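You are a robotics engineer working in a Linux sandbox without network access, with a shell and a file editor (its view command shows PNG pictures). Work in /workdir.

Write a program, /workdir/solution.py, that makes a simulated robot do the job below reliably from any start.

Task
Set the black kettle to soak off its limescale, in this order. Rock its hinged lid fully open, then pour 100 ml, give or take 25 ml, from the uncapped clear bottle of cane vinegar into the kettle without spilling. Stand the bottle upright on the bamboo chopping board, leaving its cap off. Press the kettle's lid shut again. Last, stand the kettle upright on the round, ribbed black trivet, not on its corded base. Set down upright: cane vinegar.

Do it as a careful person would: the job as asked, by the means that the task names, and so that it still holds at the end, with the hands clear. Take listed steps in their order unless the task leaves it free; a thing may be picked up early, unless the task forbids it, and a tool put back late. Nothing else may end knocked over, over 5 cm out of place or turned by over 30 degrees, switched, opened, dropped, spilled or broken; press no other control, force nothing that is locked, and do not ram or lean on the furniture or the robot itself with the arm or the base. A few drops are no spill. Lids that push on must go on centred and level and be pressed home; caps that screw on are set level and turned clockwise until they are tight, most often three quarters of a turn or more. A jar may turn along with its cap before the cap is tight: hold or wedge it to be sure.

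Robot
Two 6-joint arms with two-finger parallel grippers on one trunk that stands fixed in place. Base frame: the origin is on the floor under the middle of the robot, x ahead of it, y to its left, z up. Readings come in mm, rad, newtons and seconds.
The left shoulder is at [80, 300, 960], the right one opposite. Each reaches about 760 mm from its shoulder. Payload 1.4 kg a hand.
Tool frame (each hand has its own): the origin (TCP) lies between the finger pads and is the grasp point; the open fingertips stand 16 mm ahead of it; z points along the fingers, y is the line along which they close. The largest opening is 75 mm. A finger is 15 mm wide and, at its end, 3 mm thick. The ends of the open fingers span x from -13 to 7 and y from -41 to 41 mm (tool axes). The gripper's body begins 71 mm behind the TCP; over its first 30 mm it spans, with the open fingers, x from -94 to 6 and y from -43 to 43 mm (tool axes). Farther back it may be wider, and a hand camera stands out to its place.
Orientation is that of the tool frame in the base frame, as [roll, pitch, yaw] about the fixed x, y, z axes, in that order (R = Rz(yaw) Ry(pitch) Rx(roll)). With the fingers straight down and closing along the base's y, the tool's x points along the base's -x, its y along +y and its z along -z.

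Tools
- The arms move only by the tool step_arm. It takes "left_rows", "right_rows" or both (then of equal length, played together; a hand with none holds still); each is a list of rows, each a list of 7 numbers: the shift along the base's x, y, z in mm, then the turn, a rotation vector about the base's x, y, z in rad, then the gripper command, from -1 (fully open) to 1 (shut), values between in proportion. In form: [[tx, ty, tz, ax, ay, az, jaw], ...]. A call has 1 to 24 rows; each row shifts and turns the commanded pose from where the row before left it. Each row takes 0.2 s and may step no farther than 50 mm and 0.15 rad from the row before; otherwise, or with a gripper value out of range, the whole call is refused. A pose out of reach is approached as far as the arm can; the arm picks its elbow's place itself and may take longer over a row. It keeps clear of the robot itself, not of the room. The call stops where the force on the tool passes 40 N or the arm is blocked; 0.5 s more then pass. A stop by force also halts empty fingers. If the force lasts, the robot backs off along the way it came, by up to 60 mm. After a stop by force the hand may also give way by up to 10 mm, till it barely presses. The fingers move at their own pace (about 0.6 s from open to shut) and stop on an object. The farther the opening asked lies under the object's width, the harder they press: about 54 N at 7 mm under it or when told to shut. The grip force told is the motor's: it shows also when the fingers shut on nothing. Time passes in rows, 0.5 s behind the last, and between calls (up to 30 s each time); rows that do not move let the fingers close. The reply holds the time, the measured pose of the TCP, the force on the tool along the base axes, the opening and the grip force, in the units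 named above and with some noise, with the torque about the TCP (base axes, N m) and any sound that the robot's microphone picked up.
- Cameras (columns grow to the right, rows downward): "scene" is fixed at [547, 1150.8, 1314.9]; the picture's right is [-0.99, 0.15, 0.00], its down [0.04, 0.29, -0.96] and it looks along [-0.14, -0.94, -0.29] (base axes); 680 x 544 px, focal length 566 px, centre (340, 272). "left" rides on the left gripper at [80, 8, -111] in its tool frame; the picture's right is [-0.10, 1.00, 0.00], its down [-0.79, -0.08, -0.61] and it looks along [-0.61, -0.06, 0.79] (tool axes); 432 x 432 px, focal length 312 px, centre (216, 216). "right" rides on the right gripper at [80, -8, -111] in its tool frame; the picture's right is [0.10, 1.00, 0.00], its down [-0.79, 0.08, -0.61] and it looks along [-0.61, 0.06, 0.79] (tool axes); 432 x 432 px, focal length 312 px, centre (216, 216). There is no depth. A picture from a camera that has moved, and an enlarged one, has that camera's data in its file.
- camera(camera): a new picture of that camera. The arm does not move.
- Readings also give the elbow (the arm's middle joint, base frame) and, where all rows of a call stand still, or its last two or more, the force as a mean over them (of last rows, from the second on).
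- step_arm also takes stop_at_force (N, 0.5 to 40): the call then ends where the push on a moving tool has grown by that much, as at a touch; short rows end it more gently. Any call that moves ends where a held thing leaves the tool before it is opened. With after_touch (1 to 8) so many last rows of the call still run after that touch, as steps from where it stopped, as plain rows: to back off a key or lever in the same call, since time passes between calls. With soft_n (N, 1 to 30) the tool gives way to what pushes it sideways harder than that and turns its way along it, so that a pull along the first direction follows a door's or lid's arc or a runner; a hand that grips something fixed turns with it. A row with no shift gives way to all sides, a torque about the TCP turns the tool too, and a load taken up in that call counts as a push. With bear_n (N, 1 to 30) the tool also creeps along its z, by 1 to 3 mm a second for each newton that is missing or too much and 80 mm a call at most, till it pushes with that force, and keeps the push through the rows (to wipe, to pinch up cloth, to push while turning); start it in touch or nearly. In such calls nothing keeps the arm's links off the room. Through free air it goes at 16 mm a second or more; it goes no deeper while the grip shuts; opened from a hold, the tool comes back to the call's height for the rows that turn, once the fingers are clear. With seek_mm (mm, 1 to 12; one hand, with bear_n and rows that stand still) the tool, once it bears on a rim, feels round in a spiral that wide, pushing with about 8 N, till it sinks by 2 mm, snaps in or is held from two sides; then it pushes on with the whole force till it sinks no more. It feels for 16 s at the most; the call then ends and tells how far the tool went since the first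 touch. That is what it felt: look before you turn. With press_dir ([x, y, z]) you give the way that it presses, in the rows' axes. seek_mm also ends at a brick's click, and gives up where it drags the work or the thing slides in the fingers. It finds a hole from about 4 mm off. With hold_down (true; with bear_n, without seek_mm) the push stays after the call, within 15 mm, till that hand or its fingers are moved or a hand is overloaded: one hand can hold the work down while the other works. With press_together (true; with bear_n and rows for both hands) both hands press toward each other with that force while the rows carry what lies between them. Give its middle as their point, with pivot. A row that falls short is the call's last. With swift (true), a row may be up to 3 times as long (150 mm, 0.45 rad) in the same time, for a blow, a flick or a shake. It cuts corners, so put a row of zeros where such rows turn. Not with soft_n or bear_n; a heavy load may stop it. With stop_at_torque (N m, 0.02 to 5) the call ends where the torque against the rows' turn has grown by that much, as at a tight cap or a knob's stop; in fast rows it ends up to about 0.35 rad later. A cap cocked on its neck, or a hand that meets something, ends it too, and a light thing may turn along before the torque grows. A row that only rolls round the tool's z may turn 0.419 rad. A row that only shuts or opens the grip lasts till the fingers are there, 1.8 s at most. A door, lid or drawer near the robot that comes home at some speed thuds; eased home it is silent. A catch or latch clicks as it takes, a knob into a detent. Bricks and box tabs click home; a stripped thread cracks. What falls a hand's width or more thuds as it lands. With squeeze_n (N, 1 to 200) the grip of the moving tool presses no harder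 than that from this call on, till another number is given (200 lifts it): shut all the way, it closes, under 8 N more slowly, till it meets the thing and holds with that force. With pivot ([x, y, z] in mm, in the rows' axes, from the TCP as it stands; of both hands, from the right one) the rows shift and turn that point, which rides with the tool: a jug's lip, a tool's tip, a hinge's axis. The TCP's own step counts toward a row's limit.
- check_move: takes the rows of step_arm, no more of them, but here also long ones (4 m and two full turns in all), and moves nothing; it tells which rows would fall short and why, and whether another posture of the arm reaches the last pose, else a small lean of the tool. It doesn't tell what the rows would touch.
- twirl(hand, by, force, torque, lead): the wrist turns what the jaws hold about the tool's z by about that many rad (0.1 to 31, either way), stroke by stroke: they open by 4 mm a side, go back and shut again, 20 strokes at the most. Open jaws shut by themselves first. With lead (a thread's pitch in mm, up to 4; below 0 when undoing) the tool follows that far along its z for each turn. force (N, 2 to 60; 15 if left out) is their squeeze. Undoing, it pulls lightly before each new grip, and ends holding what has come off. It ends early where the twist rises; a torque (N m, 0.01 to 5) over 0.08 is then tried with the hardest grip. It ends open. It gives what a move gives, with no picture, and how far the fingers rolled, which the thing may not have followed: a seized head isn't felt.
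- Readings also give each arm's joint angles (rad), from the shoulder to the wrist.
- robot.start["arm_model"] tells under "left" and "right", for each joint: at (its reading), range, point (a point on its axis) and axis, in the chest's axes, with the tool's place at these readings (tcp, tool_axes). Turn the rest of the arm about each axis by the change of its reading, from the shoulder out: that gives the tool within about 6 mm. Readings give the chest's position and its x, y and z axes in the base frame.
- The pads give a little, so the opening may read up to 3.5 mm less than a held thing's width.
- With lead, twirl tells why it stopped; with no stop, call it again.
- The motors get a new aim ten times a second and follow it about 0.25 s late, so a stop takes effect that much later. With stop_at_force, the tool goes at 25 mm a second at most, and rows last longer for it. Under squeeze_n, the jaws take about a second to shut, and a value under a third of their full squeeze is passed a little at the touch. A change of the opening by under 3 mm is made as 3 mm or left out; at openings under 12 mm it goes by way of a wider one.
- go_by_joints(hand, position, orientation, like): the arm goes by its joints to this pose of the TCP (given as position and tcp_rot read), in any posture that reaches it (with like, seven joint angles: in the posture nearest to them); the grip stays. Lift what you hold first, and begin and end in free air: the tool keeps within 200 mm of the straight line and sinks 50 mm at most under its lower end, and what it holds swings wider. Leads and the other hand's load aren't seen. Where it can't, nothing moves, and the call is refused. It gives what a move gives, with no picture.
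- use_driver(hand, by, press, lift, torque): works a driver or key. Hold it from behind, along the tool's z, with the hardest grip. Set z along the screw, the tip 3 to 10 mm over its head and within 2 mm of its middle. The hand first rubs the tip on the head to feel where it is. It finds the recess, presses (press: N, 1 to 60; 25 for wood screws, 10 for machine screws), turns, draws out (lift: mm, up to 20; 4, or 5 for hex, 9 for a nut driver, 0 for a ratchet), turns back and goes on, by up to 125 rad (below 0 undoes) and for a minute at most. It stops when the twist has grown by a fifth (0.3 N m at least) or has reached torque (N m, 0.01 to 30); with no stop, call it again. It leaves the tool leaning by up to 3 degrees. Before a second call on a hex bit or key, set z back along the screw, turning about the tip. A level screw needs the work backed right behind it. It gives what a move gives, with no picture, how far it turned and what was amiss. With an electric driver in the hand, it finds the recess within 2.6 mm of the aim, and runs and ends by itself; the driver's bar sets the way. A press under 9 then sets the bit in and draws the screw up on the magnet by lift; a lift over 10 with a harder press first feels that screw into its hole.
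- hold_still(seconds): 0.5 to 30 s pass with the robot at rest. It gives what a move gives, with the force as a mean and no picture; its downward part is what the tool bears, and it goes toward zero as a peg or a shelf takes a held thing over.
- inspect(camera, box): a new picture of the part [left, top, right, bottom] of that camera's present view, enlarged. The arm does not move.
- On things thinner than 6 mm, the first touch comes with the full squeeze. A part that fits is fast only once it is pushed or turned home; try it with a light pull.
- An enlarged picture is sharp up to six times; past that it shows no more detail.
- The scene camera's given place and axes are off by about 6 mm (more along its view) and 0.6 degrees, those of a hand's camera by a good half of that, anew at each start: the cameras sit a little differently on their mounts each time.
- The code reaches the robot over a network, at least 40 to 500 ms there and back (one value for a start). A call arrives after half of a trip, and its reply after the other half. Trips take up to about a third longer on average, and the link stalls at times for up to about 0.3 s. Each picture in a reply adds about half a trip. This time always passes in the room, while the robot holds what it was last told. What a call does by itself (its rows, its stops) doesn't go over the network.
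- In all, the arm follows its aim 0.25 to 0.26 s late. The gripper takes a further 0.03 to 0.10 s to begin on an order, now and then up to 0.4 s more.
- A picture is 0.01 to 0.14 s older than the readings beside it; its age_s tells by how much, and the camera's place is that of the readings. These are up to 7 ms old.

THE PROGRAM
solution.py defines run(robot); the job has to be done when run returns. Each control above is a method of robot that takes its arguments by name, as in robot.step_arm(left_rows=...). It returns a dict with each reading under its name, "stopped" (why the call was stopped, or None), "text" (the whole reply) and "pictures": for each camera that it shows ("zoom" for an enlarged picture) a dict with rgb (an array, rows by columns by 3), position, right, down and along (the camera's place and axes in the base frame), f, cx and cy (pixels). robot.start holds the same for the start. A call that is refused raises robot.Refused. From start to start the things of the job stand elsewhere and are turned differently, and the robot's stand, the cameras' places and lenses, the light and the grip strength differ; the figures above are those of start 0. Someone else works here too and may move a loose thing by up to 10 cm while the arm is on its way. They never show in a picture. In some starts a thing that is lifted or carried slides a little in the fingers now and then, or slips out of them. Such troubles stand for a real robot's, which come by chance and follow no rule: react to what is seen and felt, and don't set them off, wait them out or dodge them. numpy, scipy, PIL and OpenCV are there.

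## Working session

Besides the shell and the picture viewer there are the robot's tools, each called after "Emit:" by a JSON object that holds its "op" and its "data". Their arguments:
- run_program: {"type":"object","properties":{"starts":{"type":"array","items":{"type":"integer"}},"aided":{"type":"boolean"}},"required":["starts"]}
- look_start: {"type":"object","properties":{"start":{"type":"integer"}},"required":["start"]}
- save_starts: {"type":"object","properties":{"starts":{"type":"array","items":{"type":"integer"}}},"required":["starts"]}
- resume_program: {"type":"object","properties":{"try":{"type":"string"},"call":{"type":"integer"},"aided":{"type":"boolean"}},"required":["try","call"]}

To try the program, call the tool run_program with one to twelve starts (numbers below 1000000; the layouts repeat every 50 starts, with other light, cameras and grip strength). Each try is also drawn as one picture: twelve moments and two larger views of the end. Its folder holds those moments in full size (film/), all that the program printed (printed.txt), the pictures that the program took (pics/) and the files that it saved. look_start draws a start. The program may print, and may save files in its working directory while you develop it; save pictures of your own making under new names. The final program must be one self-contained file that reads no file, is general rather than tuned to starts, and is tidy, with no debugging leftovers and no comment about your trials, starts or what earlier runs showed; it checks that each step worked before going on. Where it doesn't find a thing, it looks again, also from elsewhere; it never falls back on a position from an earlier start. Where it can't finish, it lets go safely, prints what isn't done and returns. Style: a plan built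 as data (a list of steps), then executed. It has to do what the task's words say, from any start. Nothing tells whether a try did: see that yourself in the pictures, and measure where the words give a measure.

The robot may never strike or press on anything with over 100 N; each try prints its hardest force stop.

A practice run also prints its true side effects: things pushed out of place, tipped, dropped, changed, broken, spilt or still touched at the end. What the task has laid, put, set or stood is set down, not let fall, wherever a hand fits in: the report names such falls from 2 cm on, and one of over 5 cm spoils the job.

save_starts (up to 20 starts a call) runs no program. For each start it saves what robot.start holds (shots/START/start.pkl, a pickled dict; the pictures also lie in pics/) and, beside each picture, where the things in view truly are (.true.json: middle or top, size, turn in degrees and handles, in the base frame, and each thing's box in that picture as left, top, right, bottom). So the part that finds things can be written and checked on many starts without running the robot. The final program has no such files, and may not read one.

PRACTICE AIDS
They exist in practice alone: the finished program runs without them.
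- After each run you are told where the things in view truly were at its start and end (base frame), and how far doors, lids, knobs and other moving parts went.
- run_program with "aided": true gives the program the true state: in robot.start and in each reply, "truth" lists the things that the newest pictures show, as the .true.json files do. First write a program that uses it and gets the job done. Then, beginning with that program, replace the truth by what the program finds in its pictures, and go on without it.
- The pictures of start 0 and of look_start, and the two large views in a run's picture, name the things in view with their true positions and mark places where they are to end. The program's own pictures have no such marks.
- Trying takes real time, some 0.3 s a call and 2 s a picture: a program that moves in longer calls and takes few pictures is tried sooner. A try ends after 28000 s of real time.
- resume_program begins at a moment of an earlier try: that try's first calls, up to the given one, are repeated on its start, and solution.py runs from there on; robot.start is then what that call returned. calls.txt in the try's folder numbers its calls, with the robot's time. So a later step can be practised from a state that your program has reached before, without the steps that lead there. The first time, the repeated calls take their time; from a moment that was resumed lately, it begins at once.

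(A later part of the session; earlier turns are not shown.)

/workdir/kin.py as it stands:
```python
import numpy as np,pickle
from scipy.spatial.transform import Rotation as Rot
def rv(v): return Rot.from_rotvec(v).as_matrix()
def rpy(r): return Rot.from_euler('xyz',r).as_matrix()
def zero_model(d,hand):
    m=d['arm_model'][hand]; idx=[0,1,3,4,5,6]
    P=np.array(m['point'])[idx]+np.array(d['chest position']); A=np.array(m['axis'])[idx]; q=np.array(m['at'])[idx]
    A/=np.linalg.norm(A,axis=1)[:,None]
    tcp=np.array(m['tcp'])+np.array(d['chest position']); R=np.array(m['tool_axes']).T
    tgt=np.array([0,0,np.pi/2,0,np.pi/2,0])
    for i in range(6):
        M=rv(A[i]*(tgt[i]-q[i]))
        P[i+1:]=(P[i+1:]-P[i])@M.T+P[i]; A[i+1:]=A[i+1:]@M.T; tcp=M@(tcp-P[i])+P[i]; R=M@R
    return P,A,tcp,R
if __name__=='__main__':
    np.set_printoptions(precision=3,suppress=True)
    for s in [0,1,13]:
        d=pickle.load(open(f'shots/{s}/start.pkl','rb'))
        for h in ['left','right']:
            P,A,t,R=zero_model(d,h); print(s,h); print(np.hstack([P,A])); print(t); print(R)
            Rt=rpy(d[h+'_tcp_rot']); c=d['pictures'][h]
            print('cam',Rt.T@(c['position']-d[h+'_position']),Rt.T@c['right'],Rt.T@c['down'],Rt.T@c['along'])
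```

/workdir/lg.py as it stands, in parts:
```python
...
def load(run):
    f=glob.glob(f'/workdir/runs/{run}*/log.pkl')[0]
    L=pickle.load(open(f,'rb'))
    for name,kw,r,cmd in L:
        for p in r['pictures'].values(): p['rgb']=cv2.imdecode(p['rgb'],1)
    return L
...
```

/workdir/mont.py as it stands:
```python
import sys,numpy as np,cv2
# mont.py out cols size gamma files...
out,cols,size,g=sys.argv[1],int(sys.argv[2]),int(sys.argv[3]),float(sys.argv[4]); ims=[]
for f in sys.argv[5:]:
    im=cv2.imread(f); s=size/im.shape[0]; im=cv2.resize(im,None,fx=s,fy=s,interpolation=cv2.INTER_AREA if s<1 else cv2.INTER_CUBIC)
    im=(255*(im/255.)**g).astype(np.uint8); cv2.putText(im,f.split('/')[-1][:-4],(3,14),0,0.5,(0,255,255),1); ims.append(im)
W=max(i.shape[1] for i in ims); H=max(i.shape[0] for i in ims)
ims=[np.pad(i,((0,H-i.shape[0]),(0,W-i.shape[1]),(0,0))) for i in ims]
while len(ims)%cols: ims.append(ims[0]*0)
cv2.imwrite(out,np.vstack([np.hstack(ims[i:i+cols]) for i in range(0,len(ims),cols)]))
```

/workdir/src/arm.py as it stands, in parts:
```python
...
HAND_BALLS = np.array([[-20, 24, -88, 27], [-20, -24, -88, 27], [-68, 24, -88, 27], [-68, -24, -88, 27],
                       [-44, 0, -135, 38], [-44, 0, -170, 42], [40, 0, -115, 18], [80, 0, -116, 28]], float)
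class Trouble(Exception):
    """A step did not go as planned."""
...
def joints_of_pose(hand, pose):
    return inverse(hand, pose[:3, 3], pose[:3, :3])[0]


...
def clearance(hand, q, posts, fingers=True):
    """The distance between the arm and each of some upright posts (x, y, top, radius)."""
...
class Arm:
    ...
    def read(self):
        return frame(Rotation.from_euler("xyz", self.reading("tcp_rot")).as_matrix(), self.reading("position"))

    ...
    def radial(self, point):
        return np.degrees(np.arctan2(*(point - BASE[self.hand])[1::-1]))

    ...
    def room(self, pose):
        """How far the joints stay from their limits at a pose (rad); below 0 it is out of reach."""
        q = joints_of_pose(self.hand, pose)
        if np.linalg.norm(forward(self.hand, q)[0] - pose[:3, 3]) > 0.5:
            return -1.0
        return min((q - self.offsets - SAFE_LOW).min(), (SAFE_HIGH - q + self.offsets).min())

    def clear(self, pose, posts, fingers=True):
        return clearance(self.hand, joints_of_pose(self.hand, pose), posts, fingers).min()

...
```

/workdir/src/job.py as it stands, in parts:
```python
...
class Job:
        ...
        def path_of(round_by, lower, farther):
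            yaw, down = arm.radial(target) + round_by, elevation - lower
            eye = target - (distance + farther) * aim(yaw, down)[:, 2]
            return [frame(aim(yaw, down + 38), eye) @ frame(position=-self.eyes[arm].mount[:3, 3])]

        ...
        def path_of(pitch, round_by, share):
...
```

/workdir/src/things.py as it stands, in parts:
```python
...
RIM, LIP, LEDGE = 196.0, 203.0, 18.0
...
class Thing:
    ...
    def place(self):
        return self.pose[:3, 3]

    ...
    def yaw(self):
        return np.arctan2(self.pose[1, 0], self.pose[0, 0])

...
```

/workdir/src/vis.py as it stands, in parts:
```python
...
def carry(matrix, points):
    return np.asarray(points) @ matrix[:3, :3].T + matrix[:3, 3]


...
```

```bash
cd /workdir && sed -n 160,178p runs/033_start101/calls.txt; echo; sed -n 150,162p runs/033_start107/calls.txt; echo; sed -n 176,188p runs/033_start100/calls.txt; ls -la --time-style=full-iso runs/033_start101/pics | awk '{print $7,$9}' | grep png | sed -n 1,80p | tr '\n' ' ' | sed 's/\.[0-9]\{9\}//g'; nproc; uptime
```

```text
160 238.9 s step_arm
161 241.0 s step_arm
162 241.1 s camera
163 245.1 s step_arm
164 245.2 s inspect
165 250.7 s step_arm
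166 251.5 s step_arm
167 253.6 s step_arm
168 266.8 s step_arm
169 267.8 s step_arm
170 267.8 s camera
171 269.0 s step_arm
172 270.0 s step_arm
173 270.9 s step_arm
174 272.3 s step_arm
175 273.3 s step_arm
176 274.2 s step_arm
177 275.2 s step_arm
178 276.1 s step_arm

150 242.7 s inspect
151 248.2 s step_arm
152 249.0 s step_arm
153 251.2 s step_arm
154 264.6 s step_arm
155 265.6 s step_arm
156 265.7 s camera
157 266.9 s step_arm
158 267.9 s step_arm
159 268.7 s step_arm
160 270.1 s step_arm
161 271.1 s step_arm
162 272.1 s step_arm

176 284.2 s step_arm
177 284.3 s camera
178 288.3 s step_arm
179 288.5 s inspect
180 293.8 s step_arm
181 296.0 s step_arm
182 308.1 s step_arm
183 308.2 s camera
184 309.6 s step_arm
185 310.6 s step_arm
186 311.7 s step_arm
187 313.1 s step_arm
188 314.2 s step_arm
00:00:00 000_left.png 00:00:00 000_right.png 00:00:00 000_scene.png 00:00:00 003_right.png 00:00:00 007_left.png 00:00:00 010_zoom.png 00:00:00 011_zoom.png 00:00:00 012_zoom.png 00:00:00 013_zoom.png 00:00:00 014_zoom.png 00:00:00 015_zoom.png 00:00:00 017_right.png 00:00:00 020_right.png 00:00:00 021_right.png 00:00:00 023_right.png 00:00:00 027_right.png 00:00:00 042_right.png 00:00:00 044_right.png 00:00:00 049_right.png 00:00:00 057_right.png 00:00:00 060_right.png 00:00:00 063_right.png 00:00:00 074_right.png 00:00:00 077_right.png 00:00:00 080_right.png 00:00:00 088_right.png 00:00:00 109_left.png 00:00:00 113_left.png 00:00:00 118_left.png 00:00:00 128_left.png 00:00:00 131_zoom.png 00:00:00 139_zoom.png 00:00:00 143_left.png 00:00:00 147_right.png 00:00:00 148_zoom.png 00:00:00 150_right.png 00:00:00 152_right.png 00:00:00 156_right.png 00:00:00 164_right.png 00:00:00 178_right.png 00:00:00 192_right.png 00:00:00 194_zoom.png 00:00:00 202_scene.png 00:00:00 214_zoom.png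 00:00:00 220_zoom.png 00:00:00 221_zoom.png 00:00:00 222_zoom.png 00:00:00 223_zoom.png 00:00:00 224_zoom.png 00:00:00 225_zoom.png 00:00:00 226_zoom.png 00:00:00 228_right.png 00:00:00 230_right.png 00:00:00 231_right.png 00:00:00 232_zoom.png 00:00:00 235_right.png 00:00:00 238_right.png 00:00:00 241_right.png 00:00:00 251_right.png 00:00:00 264_right.png 00:00:00 277_right.png 00:00:00 279_zoom.png 00:00:00 285_zoom.png 00:00:00 300_right.png 00:00:00 302_zoom.png 00:00:00 308_zoom.png 00:00:00 323_right.png 00:00:00 332_zoom.png 00:00:00 335_right.png 00:00:00 338_scene.png 00:00:00 340_left.png 00:00:00 342_left.png 00:00:00 345_left.png 00:00:00 355_left.png 00:00:00 365_zoom.png 00:00:00 368_left.png 00:00:00 371_right.png 00:00:00 373_right.png 00:00:00 376_right.png 00:00:00 388_right.png 2
 18:37:37 up  7:45,  0 users,  load average: 0.18, 0.11, 0.08
```

```bash
cd /workdir && cat lg.py; grep -l "broke the call" runs/*/printed.txt; for r in 029_start2 030_start15 033_start105 033_start101; do stat -c '%y %n' runs/$r/solution.py runs/$r/film.png; done
```

```text
exec(open('/workdir/src/kin.py').read())
import pickle,glob,json,sys
np.set_printoptions(precision=2,suppress=True,linewidth=200)
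def load(run):
    f=glob.glob(f'/workdir/runs/{run}*/log.pkl')[0]
    L=pickle.load(open(f,'rb'))
    for name,kw,r,cmd in L:
        for p in r['pictures'].values(): p['rgb']=cv2.imdecode(p['rgb'],1)
    return L
def proj(p,P):
    v=np.asarray(P,float)-p['position']; z=v@p['along']
    return np.stack([p['cx']+p['f']*(v@p['right'])/z,p['cy']+p['f']*(v@p['down'])/z],-1)
def loadp(path):
    L=pickle.load(open(f'/workdir/runs/{path}/log.pkl','rb'))
    for name,kw,r,cmd in L:
        for p in r['pictures'].values(): p['rgb']=cv2.imdecode(p['rgb'],1)
    return L
def truthof(L,upto=None):
    T={}
    for n,kw,r,c in L[:upto]:
        for x in r.get('truth') or []: T[x['name']+('_top' if 'top' in x else '')]=x
    return T
def pics(L): return [(i,kw.get('camera',c),c,p) for i,(n,kw,r,cmd) in enumerate(L) for c,p in r['pictures'].items()]
def gam(im,g=0.6): return (255*(im/255.)**g).astype(np.uint8)
def save(f,im): cv2.imwrite('/workdir/v/'+f,im[:,:,::-1])
runs/033_start100/printed.txt
runs/033_start101/printed.txt
runs/033_start107/printed.txt
runs/033_start113/printed.txt
runs/033_start156/printed.txt
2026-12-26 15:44:08.182801348 +0000 runs/029_start2/solution.py
1970-01-01 00:00:00.000000000 +0000 runs/029_start2/film.png
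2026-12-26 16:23:14.680723953 +0000 runs/030_start15/solution.py
1970-01-01 00:00:00.000000000 +0000 runs/030_start15/film.png
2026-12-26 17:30:52.107368249 +0000 runs/033_start105/solution.py
1970-01-01 00:00:00.000000000 +0000 runs/033_start105/film.png
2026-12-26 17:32:17.922920589 +0000 runs/033_start101/solution.py
1970-01-01 00:00:00.000000000 +0000 runs/033_start101/film.png
```

```bash
cd /workdir && cat > c16.py <<'E'
import pickle,sys
for run in sys.argv[1:]:
    L=pickle.load(open(f'runs/{run}/log.pkl','rb'))
    for i,(n,kw,r,c) in enumerate(L):
        if n=='hold_still':
            t=r['text']; print(run,i,r['t']-L[i-1][2]['t'],len(t),[l for l in t.split('\n') if not l.startswith(('left','right','chest'))])
E
python3 c16.py 033_start101 033_start105 033_start107 033_start119 030_start15 | cut -c1-400; python3 - <<'E'
import pickle
L=pickle.load(open('/workdir/runs/033_start101/log.pkl','rb'))
for i in (167,168,169): print(i,L[i][0],L[i][2]['t'],len(L[i][1].get('right_rows',[])),L[i][2]['text'][:900],'\n')
E
```

```text
033_start101 246 7.600000000000023 755 ['t: 376.3']
033_start101 267 7.5 757 ['t: 423.1']
033_start105 119 7.599999999999994 754 ['t: 197.1']
033_start105 140 7.599999999999994 756 ['t: 244.6']
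033_start107 133 7.599999999999994 760 ['t: 212.2']
033_start119 150 7.7999999999999545 758 ['t: 275.9']
033_start119 172 7.800000000000011 755 ['t: 327.0']
030_start15 137 7.799999999999983 753 ['t: 241.6']
030_start15 158 7.699999999999989 758 ['t: 291.3']
167 step_arm 253.6 8 t: 253.6
left_position: [130.2, 492.0, 1207.7]
left_tcp_rot: [-3.135, 0.761, -1.902]
left_force: [1.5, 0.2, 0.1]
left_torque: [-0.01, -0.01, 0.12]
left_finger_gap: 74.9
left_grip_force: 0.2
left_joint angles: [-1.22, -0.368, 0.0, 1.225, 1.525, 1.576, 0.014]
left_elbow: [34.0, 229.1, 1205.9]
right_position: [506.2, -49.1, 1173.8]
right_tcp_rot: [1.519, 0.032, 2.028]
right_force: [-0.2, -0.3, 0.4]
right_torque: [-0.11, 0.09, 0.01]
right_finger_gap: 56.2
right_grip_force: 27.9
right_joint angles: [0.412, 0.024, 0.0, 2.03, -0.536, 1.524, 1.541]
right_elbow: [84.1, -289.1, 1224.0]
right joints allow a turn about the tool's z of: [0.349, -3.491]
chest position: [0.1, 0.1, 960.0]
chest axes: [[1.0, 0.0, 0.0], [0.0, 1.0, 0.0], [0.0, 0.0, 1.0]] 

168 step_arm 266.8 24 t: 266.8
left_position: [130.2, 491.9, 1207.6]
left_tcp_rot: [-3.135, 0.76, -1.903]
left_force: [-0.4, -1.2, -0.8]
left_torque: [0.03, -0.02, 0.01]
left_finger_gap: 74.9
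left_grip_force: 0.0
left_joint angles: [-1.22, -0.368, 0.0, 1.225, 1.525, 1.576, 0.014]
left_elbow: [34.0, 230.0, 1205.8]
right_position: [520.8, 17.9, 1092.7]
right_tcp_rot: [2.686, 1.328, -3.058]
right_force: [0.8, -0.2, -0.2]
right_torque: [-0.01, 0.11, 0.03]
right_finger_gap: 55.8
right_grip_force: 27.9
right_joint angles: [0.613, 0.244, 0.0, 1.681, -0.138, 1.632, 0.122]
right_elbow: [128.8, -252.0, 1216.1]
right joints allow a turn about the tool's z of: [1.92, -2.094]
chest position: [0.1, 0.1, 960.0]
chest axes: [[1.0, 0.0, 0.0], [0.0, 1.0, 0.0], [0.0, 0.0, 1.0]] 

169 step_arm 267.8 2 t: 267.8
left_position: [130.2, 491.9, 1207.6]
left_tcp_rot: [-3.135, 0.76, -1.903]
left_force: [0.2, -0.1, -0.1]
left_torque: [0.01, -0.01, 0.0]
left_finger_gap: 74.9
left_grip_force: 0.0
left_joint angles: [-1.22, -0.368, 0.0, 1.225, 1.525, 1.576, 0.014]
left_elbow: [34.0, 230.0, 1205.8]
right_position: [521.0, 30.8, 1069.1]
right_tcp_rot: [-3.121, 1.34, -2.546]
right_force: [-3.7, -3.1, -2.7]
right_torque: [0.07, 0.0, -0.01]
right_finger_gap: 55.8
right_grip_force: 27.4
right_joint angles: [0.641, 0.291, 0.0, 1.703, -0.194, 1.635, 0.01]
right_elbow: [137.0, -243.0, 1213.1]
right joints allow a turn about the tool's z of: [1.92, -1.92]
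chest position: [0.1, 0.1, 960.0]
chest axes: [[1.0, 0.0, 0.0], [0.0, 1.0, 0.0], [0.0, 0.0, 1.0]] 
```

```bash
cd /workdir && cat > solution.py <<'E'
import time
def run(robot):
    print(robot.start['t'])
    t=time.time()
    try:
        r=robot.hold_still(seconds=7); print('ok',r['t'],r['stopped'])
    except robot.Refused as e:
        print('refused',e)
    print('real',time.time()-t)
    r=robot.hold_still(seconds=0.5); print(r['text'])
E
```

```text
(no output)
```

Emit:
{"op": "resume_program", "data": {"try": "033_start101", "call": 167, "aided": false}}

```text
start 101: the program ran to its end; ended at 262 s after 2 calls; force stops 0; side effects: vinegar tipped; vinegar is still touched; picture: runs/034_start101/film.png
truly, at the start (base frame, mm): kettle lid middle [520.0, -240.0, 1099.0], turned to -0.0 degrees (shut 0.0, open 82.0); cane vinegar bottle middle [666.0, 137.0, 1001.0], turned 17.0 degrees; kettle middle [535.0, -216.0, 998.0], turned 60.0 degrees; chopping board top [610.0, 470.0, 918.0], turned -90.0 degrees; trivet top [503.0, 23.0, 918.0], turned -1.0 degrees; bottle cap middle [550.0, 190.0, 909.0], turned -90.0 degrees; mug middle [530.0, -460.0, 947.0], turned -150.0 degrees; spotted baking dish middle [550.0, 500.0, 939.0], turned -105.0 degrees; kettle switch middle [630.0, -243.0, 922.0], turned to -0.0 degrees (shut 0.0, open 14.0); browned chicken drumstick middle [580.0, 464.0, 947.0], turned -90.0 degrees; browned chicken thigh middle [534.0, 540.0, 946.0], turned -90.0 degrees; trivet middle [503.0, 23.0, 909.0], turned -1.0 degrees; bamboo chopping board middle [615.0, 469.0, 914.0], turned -92.0 degrees; crockery cupboard door middle [455.0, 287.0, 510.0], turned to 0.0 degrees (shut 0.0, open 94.0)
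truly, at the end (base frame, mm): kettle lid middle [533.0, -230.0, 1156.0], turned to 81.8 degrees (shut 0.0, open 82.0); cane vinegar bottle middle [512.0, -58.0, 1160.0], turned 5.0 degrees; kettle middle [530.0, -209.0, 998.0], turned -85.0 degrees; chopping board top [610.0, 470.0, 918.0], turned -90.0 degrees; trivet top [503.0, 23.0, 918.0], turned -1.0 degrees; trivet middle [503.0, 23.0, 909.0], turned -1.0 degrees; bottle cap middle [550.0, 190.0, 909.0], turned -90.0 degrees; lime middle [787.0, -33.0, 930.0], turned -92.0 degrees; red onion middle [804.0, -80.0, 934.0], turned -92.0 degrees; lime middle [809.0, 5.0, 929.0], turned -92.0 degrees; copper wire basket middle [843.0, -44.0, 950.0], turned -90.0 degrees; white deep plate middle [843.0, -44.0, 918.0], turned -90.0 degrees; red onion middle [876.0, -76.0, 936.0], turned -90.0 degrees; red onion middle [876.0, -11.0, 933.0], turned -90.0 degrees
truly, parts that move: kettle lid turns from 0 (shut) to 82 (open) degrees: -0 at the start, -0 to 82 on the way, 81.8 at the end; kettle switch turns from 0 (shut) to 14 (open) degrees: -0 at the start, -0 to -0 on the way, 0 at the end; crockery cupboard door turns from 0 (shut) to 94 (open) degrees: 0 at the start, 0 to 0 on the way, 0 at the end
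253.6
ok 261.2 None
real 181.8154377937317
t: 262.2
left_position: [130.0, 492.3, 1207.8]
left_tcp_rot: [-3.134, 0.761, -1.902]
left_force: [0.8, -0.9, -0.3]
left_mean force: [0.58, 0.09, 0.13]
left_torque: [0.01, 0.0, 0.05]
left_finger_gap: 74.9
left_grip_force: 0.0
left_joint angles: [-1.22, -0.368, 0.0, 1.225, 1.525, 1.576, 0.014]
left_elbow: [34.0, 229.0, 1205.9]
right_position: [505.8, -48.9, 1173.9]
right_tcp_rot: [1.516, 0.031, 2.028]
right_force: [0.0, -0.5, 0.9]
right_mean force: [0.04, -0.25, 0.02]
right_torque: [-0.14, 0.09, 0.04]
right_finger_gap: 55.8
right_grip_force: 27.2
right_joint angles: [0.412, 0.026, 0.0, 2.032, -0.539, 1.524, 1.541]
right_elbow: [85.1, -288.9, 1224.1]
chest position: [0.1, 0.1, 960.0]
chest axes: [[1.0, 0.0, 0.0], [0.0, 1.0, 0.0], [0.0, 0.0, 1.0]]
```

```bash
cd /workdir && cat > rp.py <<'E'
# offline replay of a logged run with that run's own source: rp.py RUN [hook.py]
import sys,pickle,cv2,numpy as np,os
run_=sys.argv[1]
src=open(f'/workdir/runs/{run_}/solution.py').read()
L=pickle.load(open(f'/workdir/runs/{run_}/log.pkl','rb'))
def dec(r):
    r=dict(r); r['pictures']={c:{k:(cv2.imdecode(v,1) if k=='rgb' else v) for k,v in p.items()} for c,p in r['pictures'].items()}; return r
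class Done(BaseException): pass
class Fake:
    class Refused(Exception): pass
    def __init__(s): s.start=dec(L[0][2]); s.i=0
    def __getattr__(s,name):
        def f(**kw):
            if s.i+1>=len(L): raise Done()
            if L[s.i+1][0]!=name:
                if name=='hold_still': raise Fake.Refused('broke')
                print('mismatch',s.i+1,name,L[s.i+1][0]); raise Done()
            s.i+=1; return dec(L[s.i][2])
        return f
os.makedirs('/tmp/rp',exist_ok=True); hook=open(sys.argv[2]).read() if len(sys.argv)>2 else ''; os.chdir('/tmp/rp')
G={'__name__':'sol','Done':Done}; exec(src,G); G['DevLink'].save=lambda s:None; exec(hook,G)
try: G['run'](Fake())
except Done: pass
E
cat > h1.py <<'E'
_choose=choose
def choose(arm,path_of,options,posts,least,fingers=True):
    try: return _choose(arm,path_of,options,posts,least,fingers)
    except Trouble:
        j=arm.link.job; print('FAIL at',arm.link.n,'kettle',j.kettle.place(),np.degrees(j.kettle.yaw()),'radial',arm.radial(j.kettle.place()),'trivet',j.trivet.place(),'ofs',np.degrees(arm.offsets))
        for o in options:
            path=path_of(*o); print(o,'room',np.array([arm.room(p) for p in path]).round(2),'clear',np.array([arm.clear(p,posts,fingers) for p in path]).round(0), 'post',np.argmin(clearance(arm.hand,joints_of_pose(arm.hand,path[-1]),posts,fingers)))
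        print(np.degrees([joints_of_pose(arm.hand,p) for p in path_of(*options[0])]).round(0))
        raise Done()
E
for s in 114 113; do timeout 280 python3 rp.py 033_start$s h1.py > /tmp/o$s.txt & done; wait; cat /tmp/o114.txt /tmp/o113.txt
```

```text
FAIL at 163 kettle [ 565.17 -215.99  900.  ] -94.76894403414332 radial 9.441521358830057 trivet [532.23 -15.17 900.  ] ofs [ 0.95 -0.41  0.19 -0.63 -2.25 -4.09]
[0] room [1.06 0.97 0.85 0.76 0.54 0.5  0.45] clear [68. 31. 28. 26. 10.  8.  5.] post 1
[8] room [1.06 1.   0.88 0.78 0.55 0.5  0.45] clear [69. 24. 27. 26. 10.  8.  5.] post 1
[-8] room [1.06 0.93 0.83 0.74 0.53 0.49 0.45] clear [68. 33. 28. 26. 10.  8.  5.] post 1
[16] room [1.06 1.04 0.91 0.81 0.56 0.51 0.45] clear [68. 16. 19. 22. 10.  8.  5.] post 1
[-16] room [1.06 0.89 0.8  0.71 0.53 0.48 0.44] clear [67. 33. 28. 26. 10.  8.  5.] post 1
[24] room [1.05 1.06 0.95 0.83 0.57 0.52 0.46] clear [68.  8. 11. 14. 10.  8.  5.] post 1
[-24] room [1.06 0.85 0.76 0.68 0.51 0.48 0.44] clear [66. 33. 28. 24. 10.  8.  5.] post 1
[[ 25.  14.  85.   4.  -2.  23.]
 [ 19.  10.  96.  -4.  -8.  58.]
 [ 19.  10.  99. -10.  -7.  64.]
 [ 19.  10. 101. -14.  -6.  70.]
 [ 19.  11. 105. -23.  -5.  82.]
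 [ 19.  11. 106. -25.  -5.  85.]
 [ 19.  11. 107. -27.  -5.  88.]]
FAIL at 151 kettle [ 409.79 -125.2   900.  ] -74.71614159645507 radial 26.553158892018182 trivet [417.5  78.3 900. ] ofs [ 1.01  0.63 -0.3   0.82 -2.58 -3.17]
[0] room [1.29 0.92 0.87 0.77 0.56 0.51 0.46] clear [53. 32. 28. 26. 10.  7.  5.] post 1
[8] room [1.29 0.9  0.84 0.8  0.57 0.52 0.47] clear [54. 28. 28. 26. 10.  7.  5.] post 1
[-8] room [1.29 0.94 0.84 0.75 0.55 0.5  0.46] clear [52. 32. 28. 26. 10.  7.  5.] post 1
[16] room [1.29 0.88 0.82 0.78 0.58 0.52 0.47] clear [54. 20. 24. 26. 10.  7.  5.] post 1
[-16] room [1.28 0.9  0.8  0.72 0.54 0.5  0.46] clear [51. 32. 28. 26. 10.  7.  5.] post 1
[24] room [1.29 0.88 0.82 0.77 0.59 0.53 0.47] clear [55. 12. 16. 19. 10.  7.  5.] post 1
[-24] room [1.22 0.85 0.77 0.69 0.53 0.49 0.45] clear [51. 32. 27. 23. 10.  7.  5.] post 1
[[ 45.  -0. 100.   5.  -9.  25.]
 [ 40. -17. 121.  -3.  -8.  58.]
 [ 40. -17. 124.  -9.  -7.  64.]
 [ 40. -17. 127. -13.  -7.  70.]
 [ 40. -16. 131. -22.  -6.  82.]
 [ 40. -16. 132. -24.  -6.  85.]
 [ 40. -15. 132. -26.  -6.  88.]]
```

```bash
cd /workdir && cat > h1.py <<'E'
_choose=choose
def choose(arm,path_of,options,posts,least,fingers=True):
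    try: r=_choose(arm,path_of,options,posts,least,fingers)
    except Trouble: r=None
    if 'tip' in path_of.__qualname__:
        j=arm.link.job; p=path_of(*options[0])[-1]; seat=arm.load.seat
        print('FAIL' if r is None else 'ok',arm.link.n,'clear',arm.clear(p,posts,fingers))
        print(' tool in bottle',np.linalg.inv(seat)[:3,3].round(1),np.linalg.inv(seat)[:3,2].round(2),'tool axes',p[:3,:3].round(2).tolist())
        print(' lip',carry(p@seat,LIP*Z)-j.kettle.place())
        for b in HAND_BALLS: c=carry(p,b[:3])-j.kettle.place(); print('   ',b,c.round(),np.hypot(*c[:2]).round())
        raise Done()
    if r is None: raise Trouble('no clear')
    return r
E
for s in 114 105; do timeout 280 python3 rp.py 033_start$s h1.py > /tmp/o$s.txt & done; wait; cat /tmp/o114.txt /tmp/o105.txt; grep -E "seat|pinch" runs/033_start114/notes.txt | cut -c1-150
```

```text
FAIL 163 clear 4.756072512824133
 tool in bottle [ 2.2 -2.5 93.7] [ 0.62 -0.71 -0.33] tool axes [[-0.25, 0.0, 0.97], [0.97, 0.04, 0.25], [-0.04, 1.0, -0.01]]
 lip [  1.66  19.93 256.03]
    [-20.  24. -88.  27.] [-66.  88. 277.] 110.0
    [-20. -24. -88.  27.] [-66.  86. 229.] 109.0
    [-68.  24. -88.  27.] [-54.  42. 279.] 68.0
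    [-68. -24. -88.  27.] [-54.  40. 231.] 67.0
    [ -44.    0. -135.   38.] [-106.   52.  255.] 118.0
    [ -44.    0. -170.   42.] [-140.   43.  256.] 146.0
    [  40.    0. -115.   18.] [-107.  138.  251.] 175.0
    [  80.    0. -116.   28.] [-118.  177.  249.] 213.0
ok 113 clear 6.129454962850119
 tool in bottle [ 1.2 -3.1 90.7] [ 0.34 -0.89 -0.3 ] tool axes [[-0.33, -0.0, 0.94], [0.94, 0.06, 0.33], [-0.05, 1.0, -0.02]]
 lip [ -0.64  19.99 256.82]
    [-20.  24. -88.  27.] [-77.  85. 277.] 115.0
    [-20. -24. -88.  27.] [-77.  83. 229.] 113.0
    [-68.  24. -88.  27.] [-61.  40. 280.] 73.0
    [-68. -24. -88.  27.] [-61.  37. 232.] 72.0
    [ -44.    0. -135.   38.] [-113.   46.  255.] 122.0
    [ -44.    0. -170.   42.] [-146.   34.  256.] 150.0
    [  40.    0. -115.   18.] [-123.  131.  250.] 180.0
    [  80.    0. -116.   28.] [-137.  169.  248.] 217.0
   pinch 30 t 34.7 p [ 570. -343. 1122.] off [ 1.8  1.3 -2.5] [0.2 0.  0.2] lag 2 gap 22.5 ofs [ 1.  -1.   1.3 -1.9 -2.3 -2.2]
   pinch 48 t 75.6 p [ 539. -225. 1125.] off [ 0.1 -0.1 -0.1] [-0.2  0.1  0. ] lag 1 gap 22.5 ofs [ 1.  -1.2  1.5 -2.5 -2.9 -2.9]
   pinch 62 t 95.6 p [ 544. -208. 1123.] off [ 0.3  1.9 -1.6] [0.3 0.  0.4] lag 4 gap 22.8 ofs [ 1.2 -1.   1.2 -2.1 -3.  -4.3]
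   pinch 76 t 116.4 p [ 561. -206. 1125.] off [ 2.1 -0.1  1.4] [-0.  -0.3  0. ] lag 3 gap 23.0 ofs [ 1.2 -0.7  0.8 -1.5 -3.1 -5. ]
   pinch 104 t 173.4 p [ 646.  124. 1079.] off [ 0.6 -0.1  0.5] [-0.1  0.  -0.1] lag 4 gap 26.5 ofs [ 0.1  1.3 -1.1  1.5 -0.3 -0.6]
   seat 107 share 0.76 [ 0.9 -0.1  0.7] [-0.   0.7  0. ]
   pinch 135 t 214.6 p [ 559.  -15. 1006.] off [0.5 0.4 0.4] [-0.3 -0.2  0.3] lag 3 gap 55.9 ofs [ 1.  -0.4  0.2 -0.6 -2.2 -4.1]
   seat 139 share 0.69 [-1.  -0.2 -1. ] [-0.1 -0.4  0.4]
   seat 151 share 0.69 [ 0.3 -0.1 -0.2] [-0.2  0.6  0.5]
   seat 163 share 0.70 [ 7.2 -0.   1.9] [ 0.  -1.4 -0. ]
   pinch 197 t 299.9 p [ 564.  -12. 1005.] off [ 0.2  0.5 -0.7] [-0.3  0.4  0. ] lag 4 gap 55.7 ofs [ 1.  -0.3 -0.  -0.5 -2.2 -4.3]
   seat 201 share 0.72 [-1.4 -0.  -1.4] [-0.1 -0.3  0.2]
   seat 213 share 0.71 [ 0.  -0.   0.1] [-0.1 -0.   0.2]
   seat 225 share 0.70 [-0.3 -0.2  0.2] [ 0.  -0.6 -0. ]
   seat 247 share 0.66 [-0.1 -0.1  0. ] [ 0.  -0.1 -0.1]
   seat 268 share 0.70 [14.1  0.   3. ] [-0.  -0.1  0. ]
   pinch 293 t 475.4 p [ 564.   -8. 1096.] off [ 0.3  0.4 -0. ] [ 0.5  0.1 -0.2] lag 4 gap 26.2 ofs [ 0.1  1.4 -1.3  2.  -0.1 -0.7]
   seat 296 share 0.73 [ 0.9 -0.2  0.7] [ 0.   0.8 -0.1]
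   pinch 317 t 512.5 p [ 551. -285. 1177.] off [0.1 0.5 0.6] [ 0.1 -0.1 -0.1] lag 3 gap 23.0 ofs [ 1.1 -0.3 -0.5 -0.4 -2.  -4.9]
   pinch 332 t 534.6 p [ 558. -335.  999.] off [-0.5 -2.1 -0.4] [-1.8  0.4  0.6] lag 7 gap 22.1 ofs [ 0.9 -0.4 -0.4 -0.4 -1.7 -4. ]
```

```bash
cd /workdir && sed -n 1,22p runs/033_start156/notes.txt | cut -c1-200; echo; grep -nE "unmoved|TROUBLE|survey|seat|weigh " runs/033_start104/notes.txt | cut -c1-150
```

```text
MARK 7 t 15.0 get_ready
   survey 14 kettle 0.51 [ 552. -142.  900.] 
   survey 14 bottle 0.77 [644. 172. 900.] 
   survey 14 trivet 0.74 [483.  86. 900.] 
MARK 14 t 15.0 survey
   look 16 trivet share 0.98 x [ 0.1 -0.5 -0.4 -0.7  0.5 -0.5 -0.8 -2.7  0.   0. ] 
   front 18 None
   look 19 kettle share 0.17 x [-0.6  0.8  0.6  1.2  1.5  0.9  1.6  0.2  0.1  0. ] 
TROUBLE 19 ['turn_kettle', 'make_sure_of', 'view', 'look'] the kettle is not where it was last seen
   survey 24 kettle 0.68 [ 540. -222.  900.] 
   survey 24 bottle 0.75 [640. 155. 900.] 
   survey 24 trivet 0.77 [473.  67. 900.] 
   look 26 trivet share 0.98 x [ 0.2  0.1 -0.2 -0.   0.1 -0.1 -0.  -1.   0.   0. ] 
   front 28 [1.66 0.05 0.81]
   look 29 kettle share 0.81 x [-0.6 -0.3 -0.8 -0.3  1.5  0.9  0.3 -0.2 -0.   0. ] 
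   errand 29 2.82 [-18.81  73.91  -0.  ]
   look 31 kettle share 0.76 x [-0.   0.3 -0.2  0.4  0.5  0.3  0.5 -0.7  0.7 -0.2] 
   look 36 kettle share 0.87 x [-0.2  0.5  0.2 -0.6  0.   0.3 -1.4 -0.2  0.4  0. ] 
   pinch 40 t 50.5 p [ 546. -242. 1124.] off [ 0.3  0.2 -1.1] [0.1 0.  0.3] lag 7 gap 22.7 ofs [-0.2 -0.6  0.  -1.2  2.   0. ]
   look 47 kettle share 0.85 x [-0.   0.6 -0.2  0.6 -0.2  0.2 -0.1  0.4 -0.5 -0.3] 
   errand 47 1.9 [-0.63  3.03 -0.  ]
   look 50 kettle share 0.98 x [ 0.4 -0.4 -0.7 -0.2  0.  -0.3  0.7 -0.5 -0.3 -0.1] 

2:   survey 13 kettle 0.72 [ 621. -333.  900.] 
3:   survey 13 bottle 0.88 [723. -73. 900.] 
4:   survey 13 trivet 0.98 [566. -56. 900.] 
5:MARK 13 t 14.9 survey
27:   weigh 80 0.195 sd 0.186 joints [ 0.36  0.46 -0.1 ] band 1.08
33:   seat 99 share 0.81 [ 1.7  0.1 -1.4] [-0.   1.8  0. ]
34:   unmoved 103 trivet ('0.96', array([ 0., -0., -0.]))
45:   seat 137 share 0.67 [ 1.6  0.1 -0.7] [-0.   0.2  0.1]
46:   weigh 148 2.415 sd 0.058 joints [2.16 3.72 1.86] band 1.04
47:   seat 149 share 0.66 [ 0.  -0.1 -0.1] [-0.   0.1  0. ]
48:   weigh 160 2.262 sd 0.057 joints [2.26 2.6  2.07] band 1.03
49:   seat 161 share 0.68 [ 1.4  0.1 -2.9] [ 0.  -1.7 -0.1]
50:TROUBLE 161 ['pour', 'pour_down_to', 'tip', 'choose'] the right arm has no clear way
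54:   survey 183 kettle 0.62 [ 605. -261.  900.] 
55:   survey 183 bottle 0.60 [605. -71. 918.] 
56:   survey 183 trivet 0.84 [564. -52. 900.] 
62:   seat 200 share 0.71 [ 0.  -0.2  1.3] [ 0.   0.9 -0.2]
63:   unmoved 203 trivet ('0.94', array([ 0., -0., -0.]))
75:TROUBLE 232 ['pour', 'lift_bottle', 'follow', 'send'] the right arm stopped: stopped in row 7 (right hand): the held thing left the tool; the comma
76:   survey 244 kettle 0.56 [ 601. -249.  900.] 
77:   survey 244 bottle 0.57 [577. -48. 918.] 
78:   survey 244 trivet 0.84 [559. -41. 900.] 
86:   seat 265 share 0.72 [26.7 -0.2  0.1] [ 0.   1.4 -0.1]
87:TROUBLE 265 ['pour', 'check_seat'] the bottle has slid in the fingers
91:   survey 288 kettle 0.52 [ 600. -248.  900.] 
92:   survey 288 bottle 0.59 [586. -46. 918.] 
93:   survey 288 trivet 0.86 [559. -40. 900.] 
101:   seat 310 share 0.68 [ 0.2 -0.2 -1.2] [-0.1 -0.8  0.3]
102:   weigh 321 2.264 sd 0.110 joints [2.45 2.27 2.11] band 1.12
103:   seat 322 share 0.67 [-0.1 -0.2  0. ] [-0.1 -0.2  0.3]
104:   weigh 333 2.239 sd 0.083 joints [2.11 2.75 2.05] band 1.11
105:   seat 334 share 0.64 [ 0.  -0.2 -0. ] [-0.1 -0.   0.2]
106:   unmoved 337 kettle ('0.46', array([ 0.,  1., -0.]))
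108:   weigh 355 1.605 sd 0.114 joints [1.76 1.65 1.45] band 1.09
109:   seat 356 share 0.68 [ 0.3 -0.1 -0.1] [-0.2  0.7  0.4]
111:   unmoved 360 kettle None
112:TROUBLE 361 ['pour', 'pour_down_to', 'tip', 'check_unmoved'] the kettle is not where it was last seen
116:   survey 379 kettle 0.53 [ 600. -250.  900.] 
117:   survey 379 bottle 0.59 [593. -48. 918.] 
118:   survey 379 trivet 0.84 [559. -41. 900.] 
126:   seat 401 share 0.66 [ 1.9  0.1 -0.5] [-0.1  0.2  0.2]
127:   weigh 412 1.650 sd 0.108 joints [1.64 2.11 1.39] band 0.93
128:   seat 413 share 0.66 [-0.   0.  -0.1] [-0.1 -0.2  0.2]
129:   weigh 424 1.723 sd 0.146 joints [1.99 2.07 1.3 ] band 1.12
130:   seat 425 share 0.68 [-0.2 -0.1  0.2] [-0.  -0.5  0. ]
131:   unmoved 427 kettle None
132:TROUBLE 428 ['pour', 'pour_down_to', 'tip', 'check_unmoved'] the kettle is not where it was last seen
136:   survey 449 kettle 0.54 [ 599. -250.  900.] 
137:   survey 449 bottle 0.62 [598. -49. 918.] 
138:   survey 449 trivet 0.84 [559. -42. 900.] 
146:   seat 470 share 0.67 [ 1.2 -0.1 -1.6] [-0.1 -0.4  0.1]
147:   weigh 481 1.673 sd 0.138 joints [1.83 1.85 1.43] band 1.07
148:   seat 482 share 0.66 [-0.  -0.1 -0. ] [-0.1 -0.1  0.2]
149:   weigh 493 1.611 sd 0.068 joints [1.63 1.95 1.39] band 1.11
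150:   seat 494 share 0.68 [5.5 0.  1.3] [-0.  -0.8  0.1]
151:TROUBLE 494 ['pour', 'pour_down_to', 'tip', 'choose'] the right arm has no clear way
155:   survey 517 kettle 0.57 [ 605. -262.  900.] 
156:   survey 517 bottle 0.60 [614. -58. 918.] 
157:   survey 517 trivet 0.86 [564. -53. 900.] 
163:   seat 532 share 0.72 [ 0.  -0.2  1.6] [ 0.   1.1 -0.3]
164:   unmoved 535 trivet ('0.95', array([ 0., -0., -0.]))
175:   seat 564 share 0.73 [34.3 -0.   8.3] [ 0.1  0.9 -0.3]
176:TROUBLE 564 ['pour', 'check_seat'] the bottle has slid in the fingers
180:   survey 591 kettle 0.54 [ 600. -250.  900.] 
181:   survey 591 bottle 0.59 [587. -39. 918.] 
182:   survey 591 trivet 0.81 [559. -41. 900.] 
190:   seat 611 share 0.66 [ 2.3  0.3 -1.3] [-0.1  0.1  0.4]
191:   weigh 622 1.654 sd 0.109 joints [1.74 1.72 1.54] band 1.12
192:   seat 623 share 0.67 [-0.2  0.1  0.1] [-0.1 -0.4  0.2]
193:   weigh 634 1.695 sd 0.108 joints [1.81 1.74 1.57] band 1.11
194:   seat 635 share 0.68 [-0.1  0.1  0. ] [-0.  -0.3  0.1]
195:   unmoved 638 kettle ('0.47', array([ 0.,  1., -0.]))
197:   weigh 656 1.509 sd 0.102 joints [1.57 1.69 1.36] band 1.17
198:   seat 657 share 0.66 [4.5 0.1 0. ] [-0.  -0.3  0.1]
210:   seat 686 share 0.85 [27.5 -0.  -2.6] [ 0.   2.1 -0.2]
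211:TROUBLE 686 ['bottle_to_board', 'carry_bottle', 'check_seat'] the bottle has slid in the fingers
215:   survey 705 kettle 0.53 [ 600. -248.  900.] 
216:   survey 705 bottle 0.60 [593. -34. 918.] 
217:   survey 705 trivet 0.86 [559. -40. 900.] 
223:   seat 722 share 0.59 [-3.2 -0.   0.7] [ 0.   0.9 -0.3]
241:   unmoved 761 trivet ('0.92', array([-0.,  0.,  0.]))
```

```bash
cd /workdir && ls runs/033_start156/o01* runs/033_start156/o02*; python3 mont.py v/a.png 2 560 0.8 runs/033_start156/o014_kettle.jpg runs/033_start156/o024_kettle.jpg runs/033_start104/o337_kettle.jpg runs/033_start104/o379_kettle.jpg
```

```text
runs/033_start156/o014_bottle.jpg
runs/033_start156/o014_kettle.jpg
runs/033_start156/o014_trivet.jpg
runs/033_start156/o016_trivet.jpg
runs/033_start156/o019_kettle.jpg
runs/033_start156/o024_bottle.jpg
runs/033_start156/o024_kettle.jpg
runs/033_start156/o024_trivet.jpg
runs/033_start156/o026_trivet.jpg
runs/033_start156/o029_kettle.jpg
```

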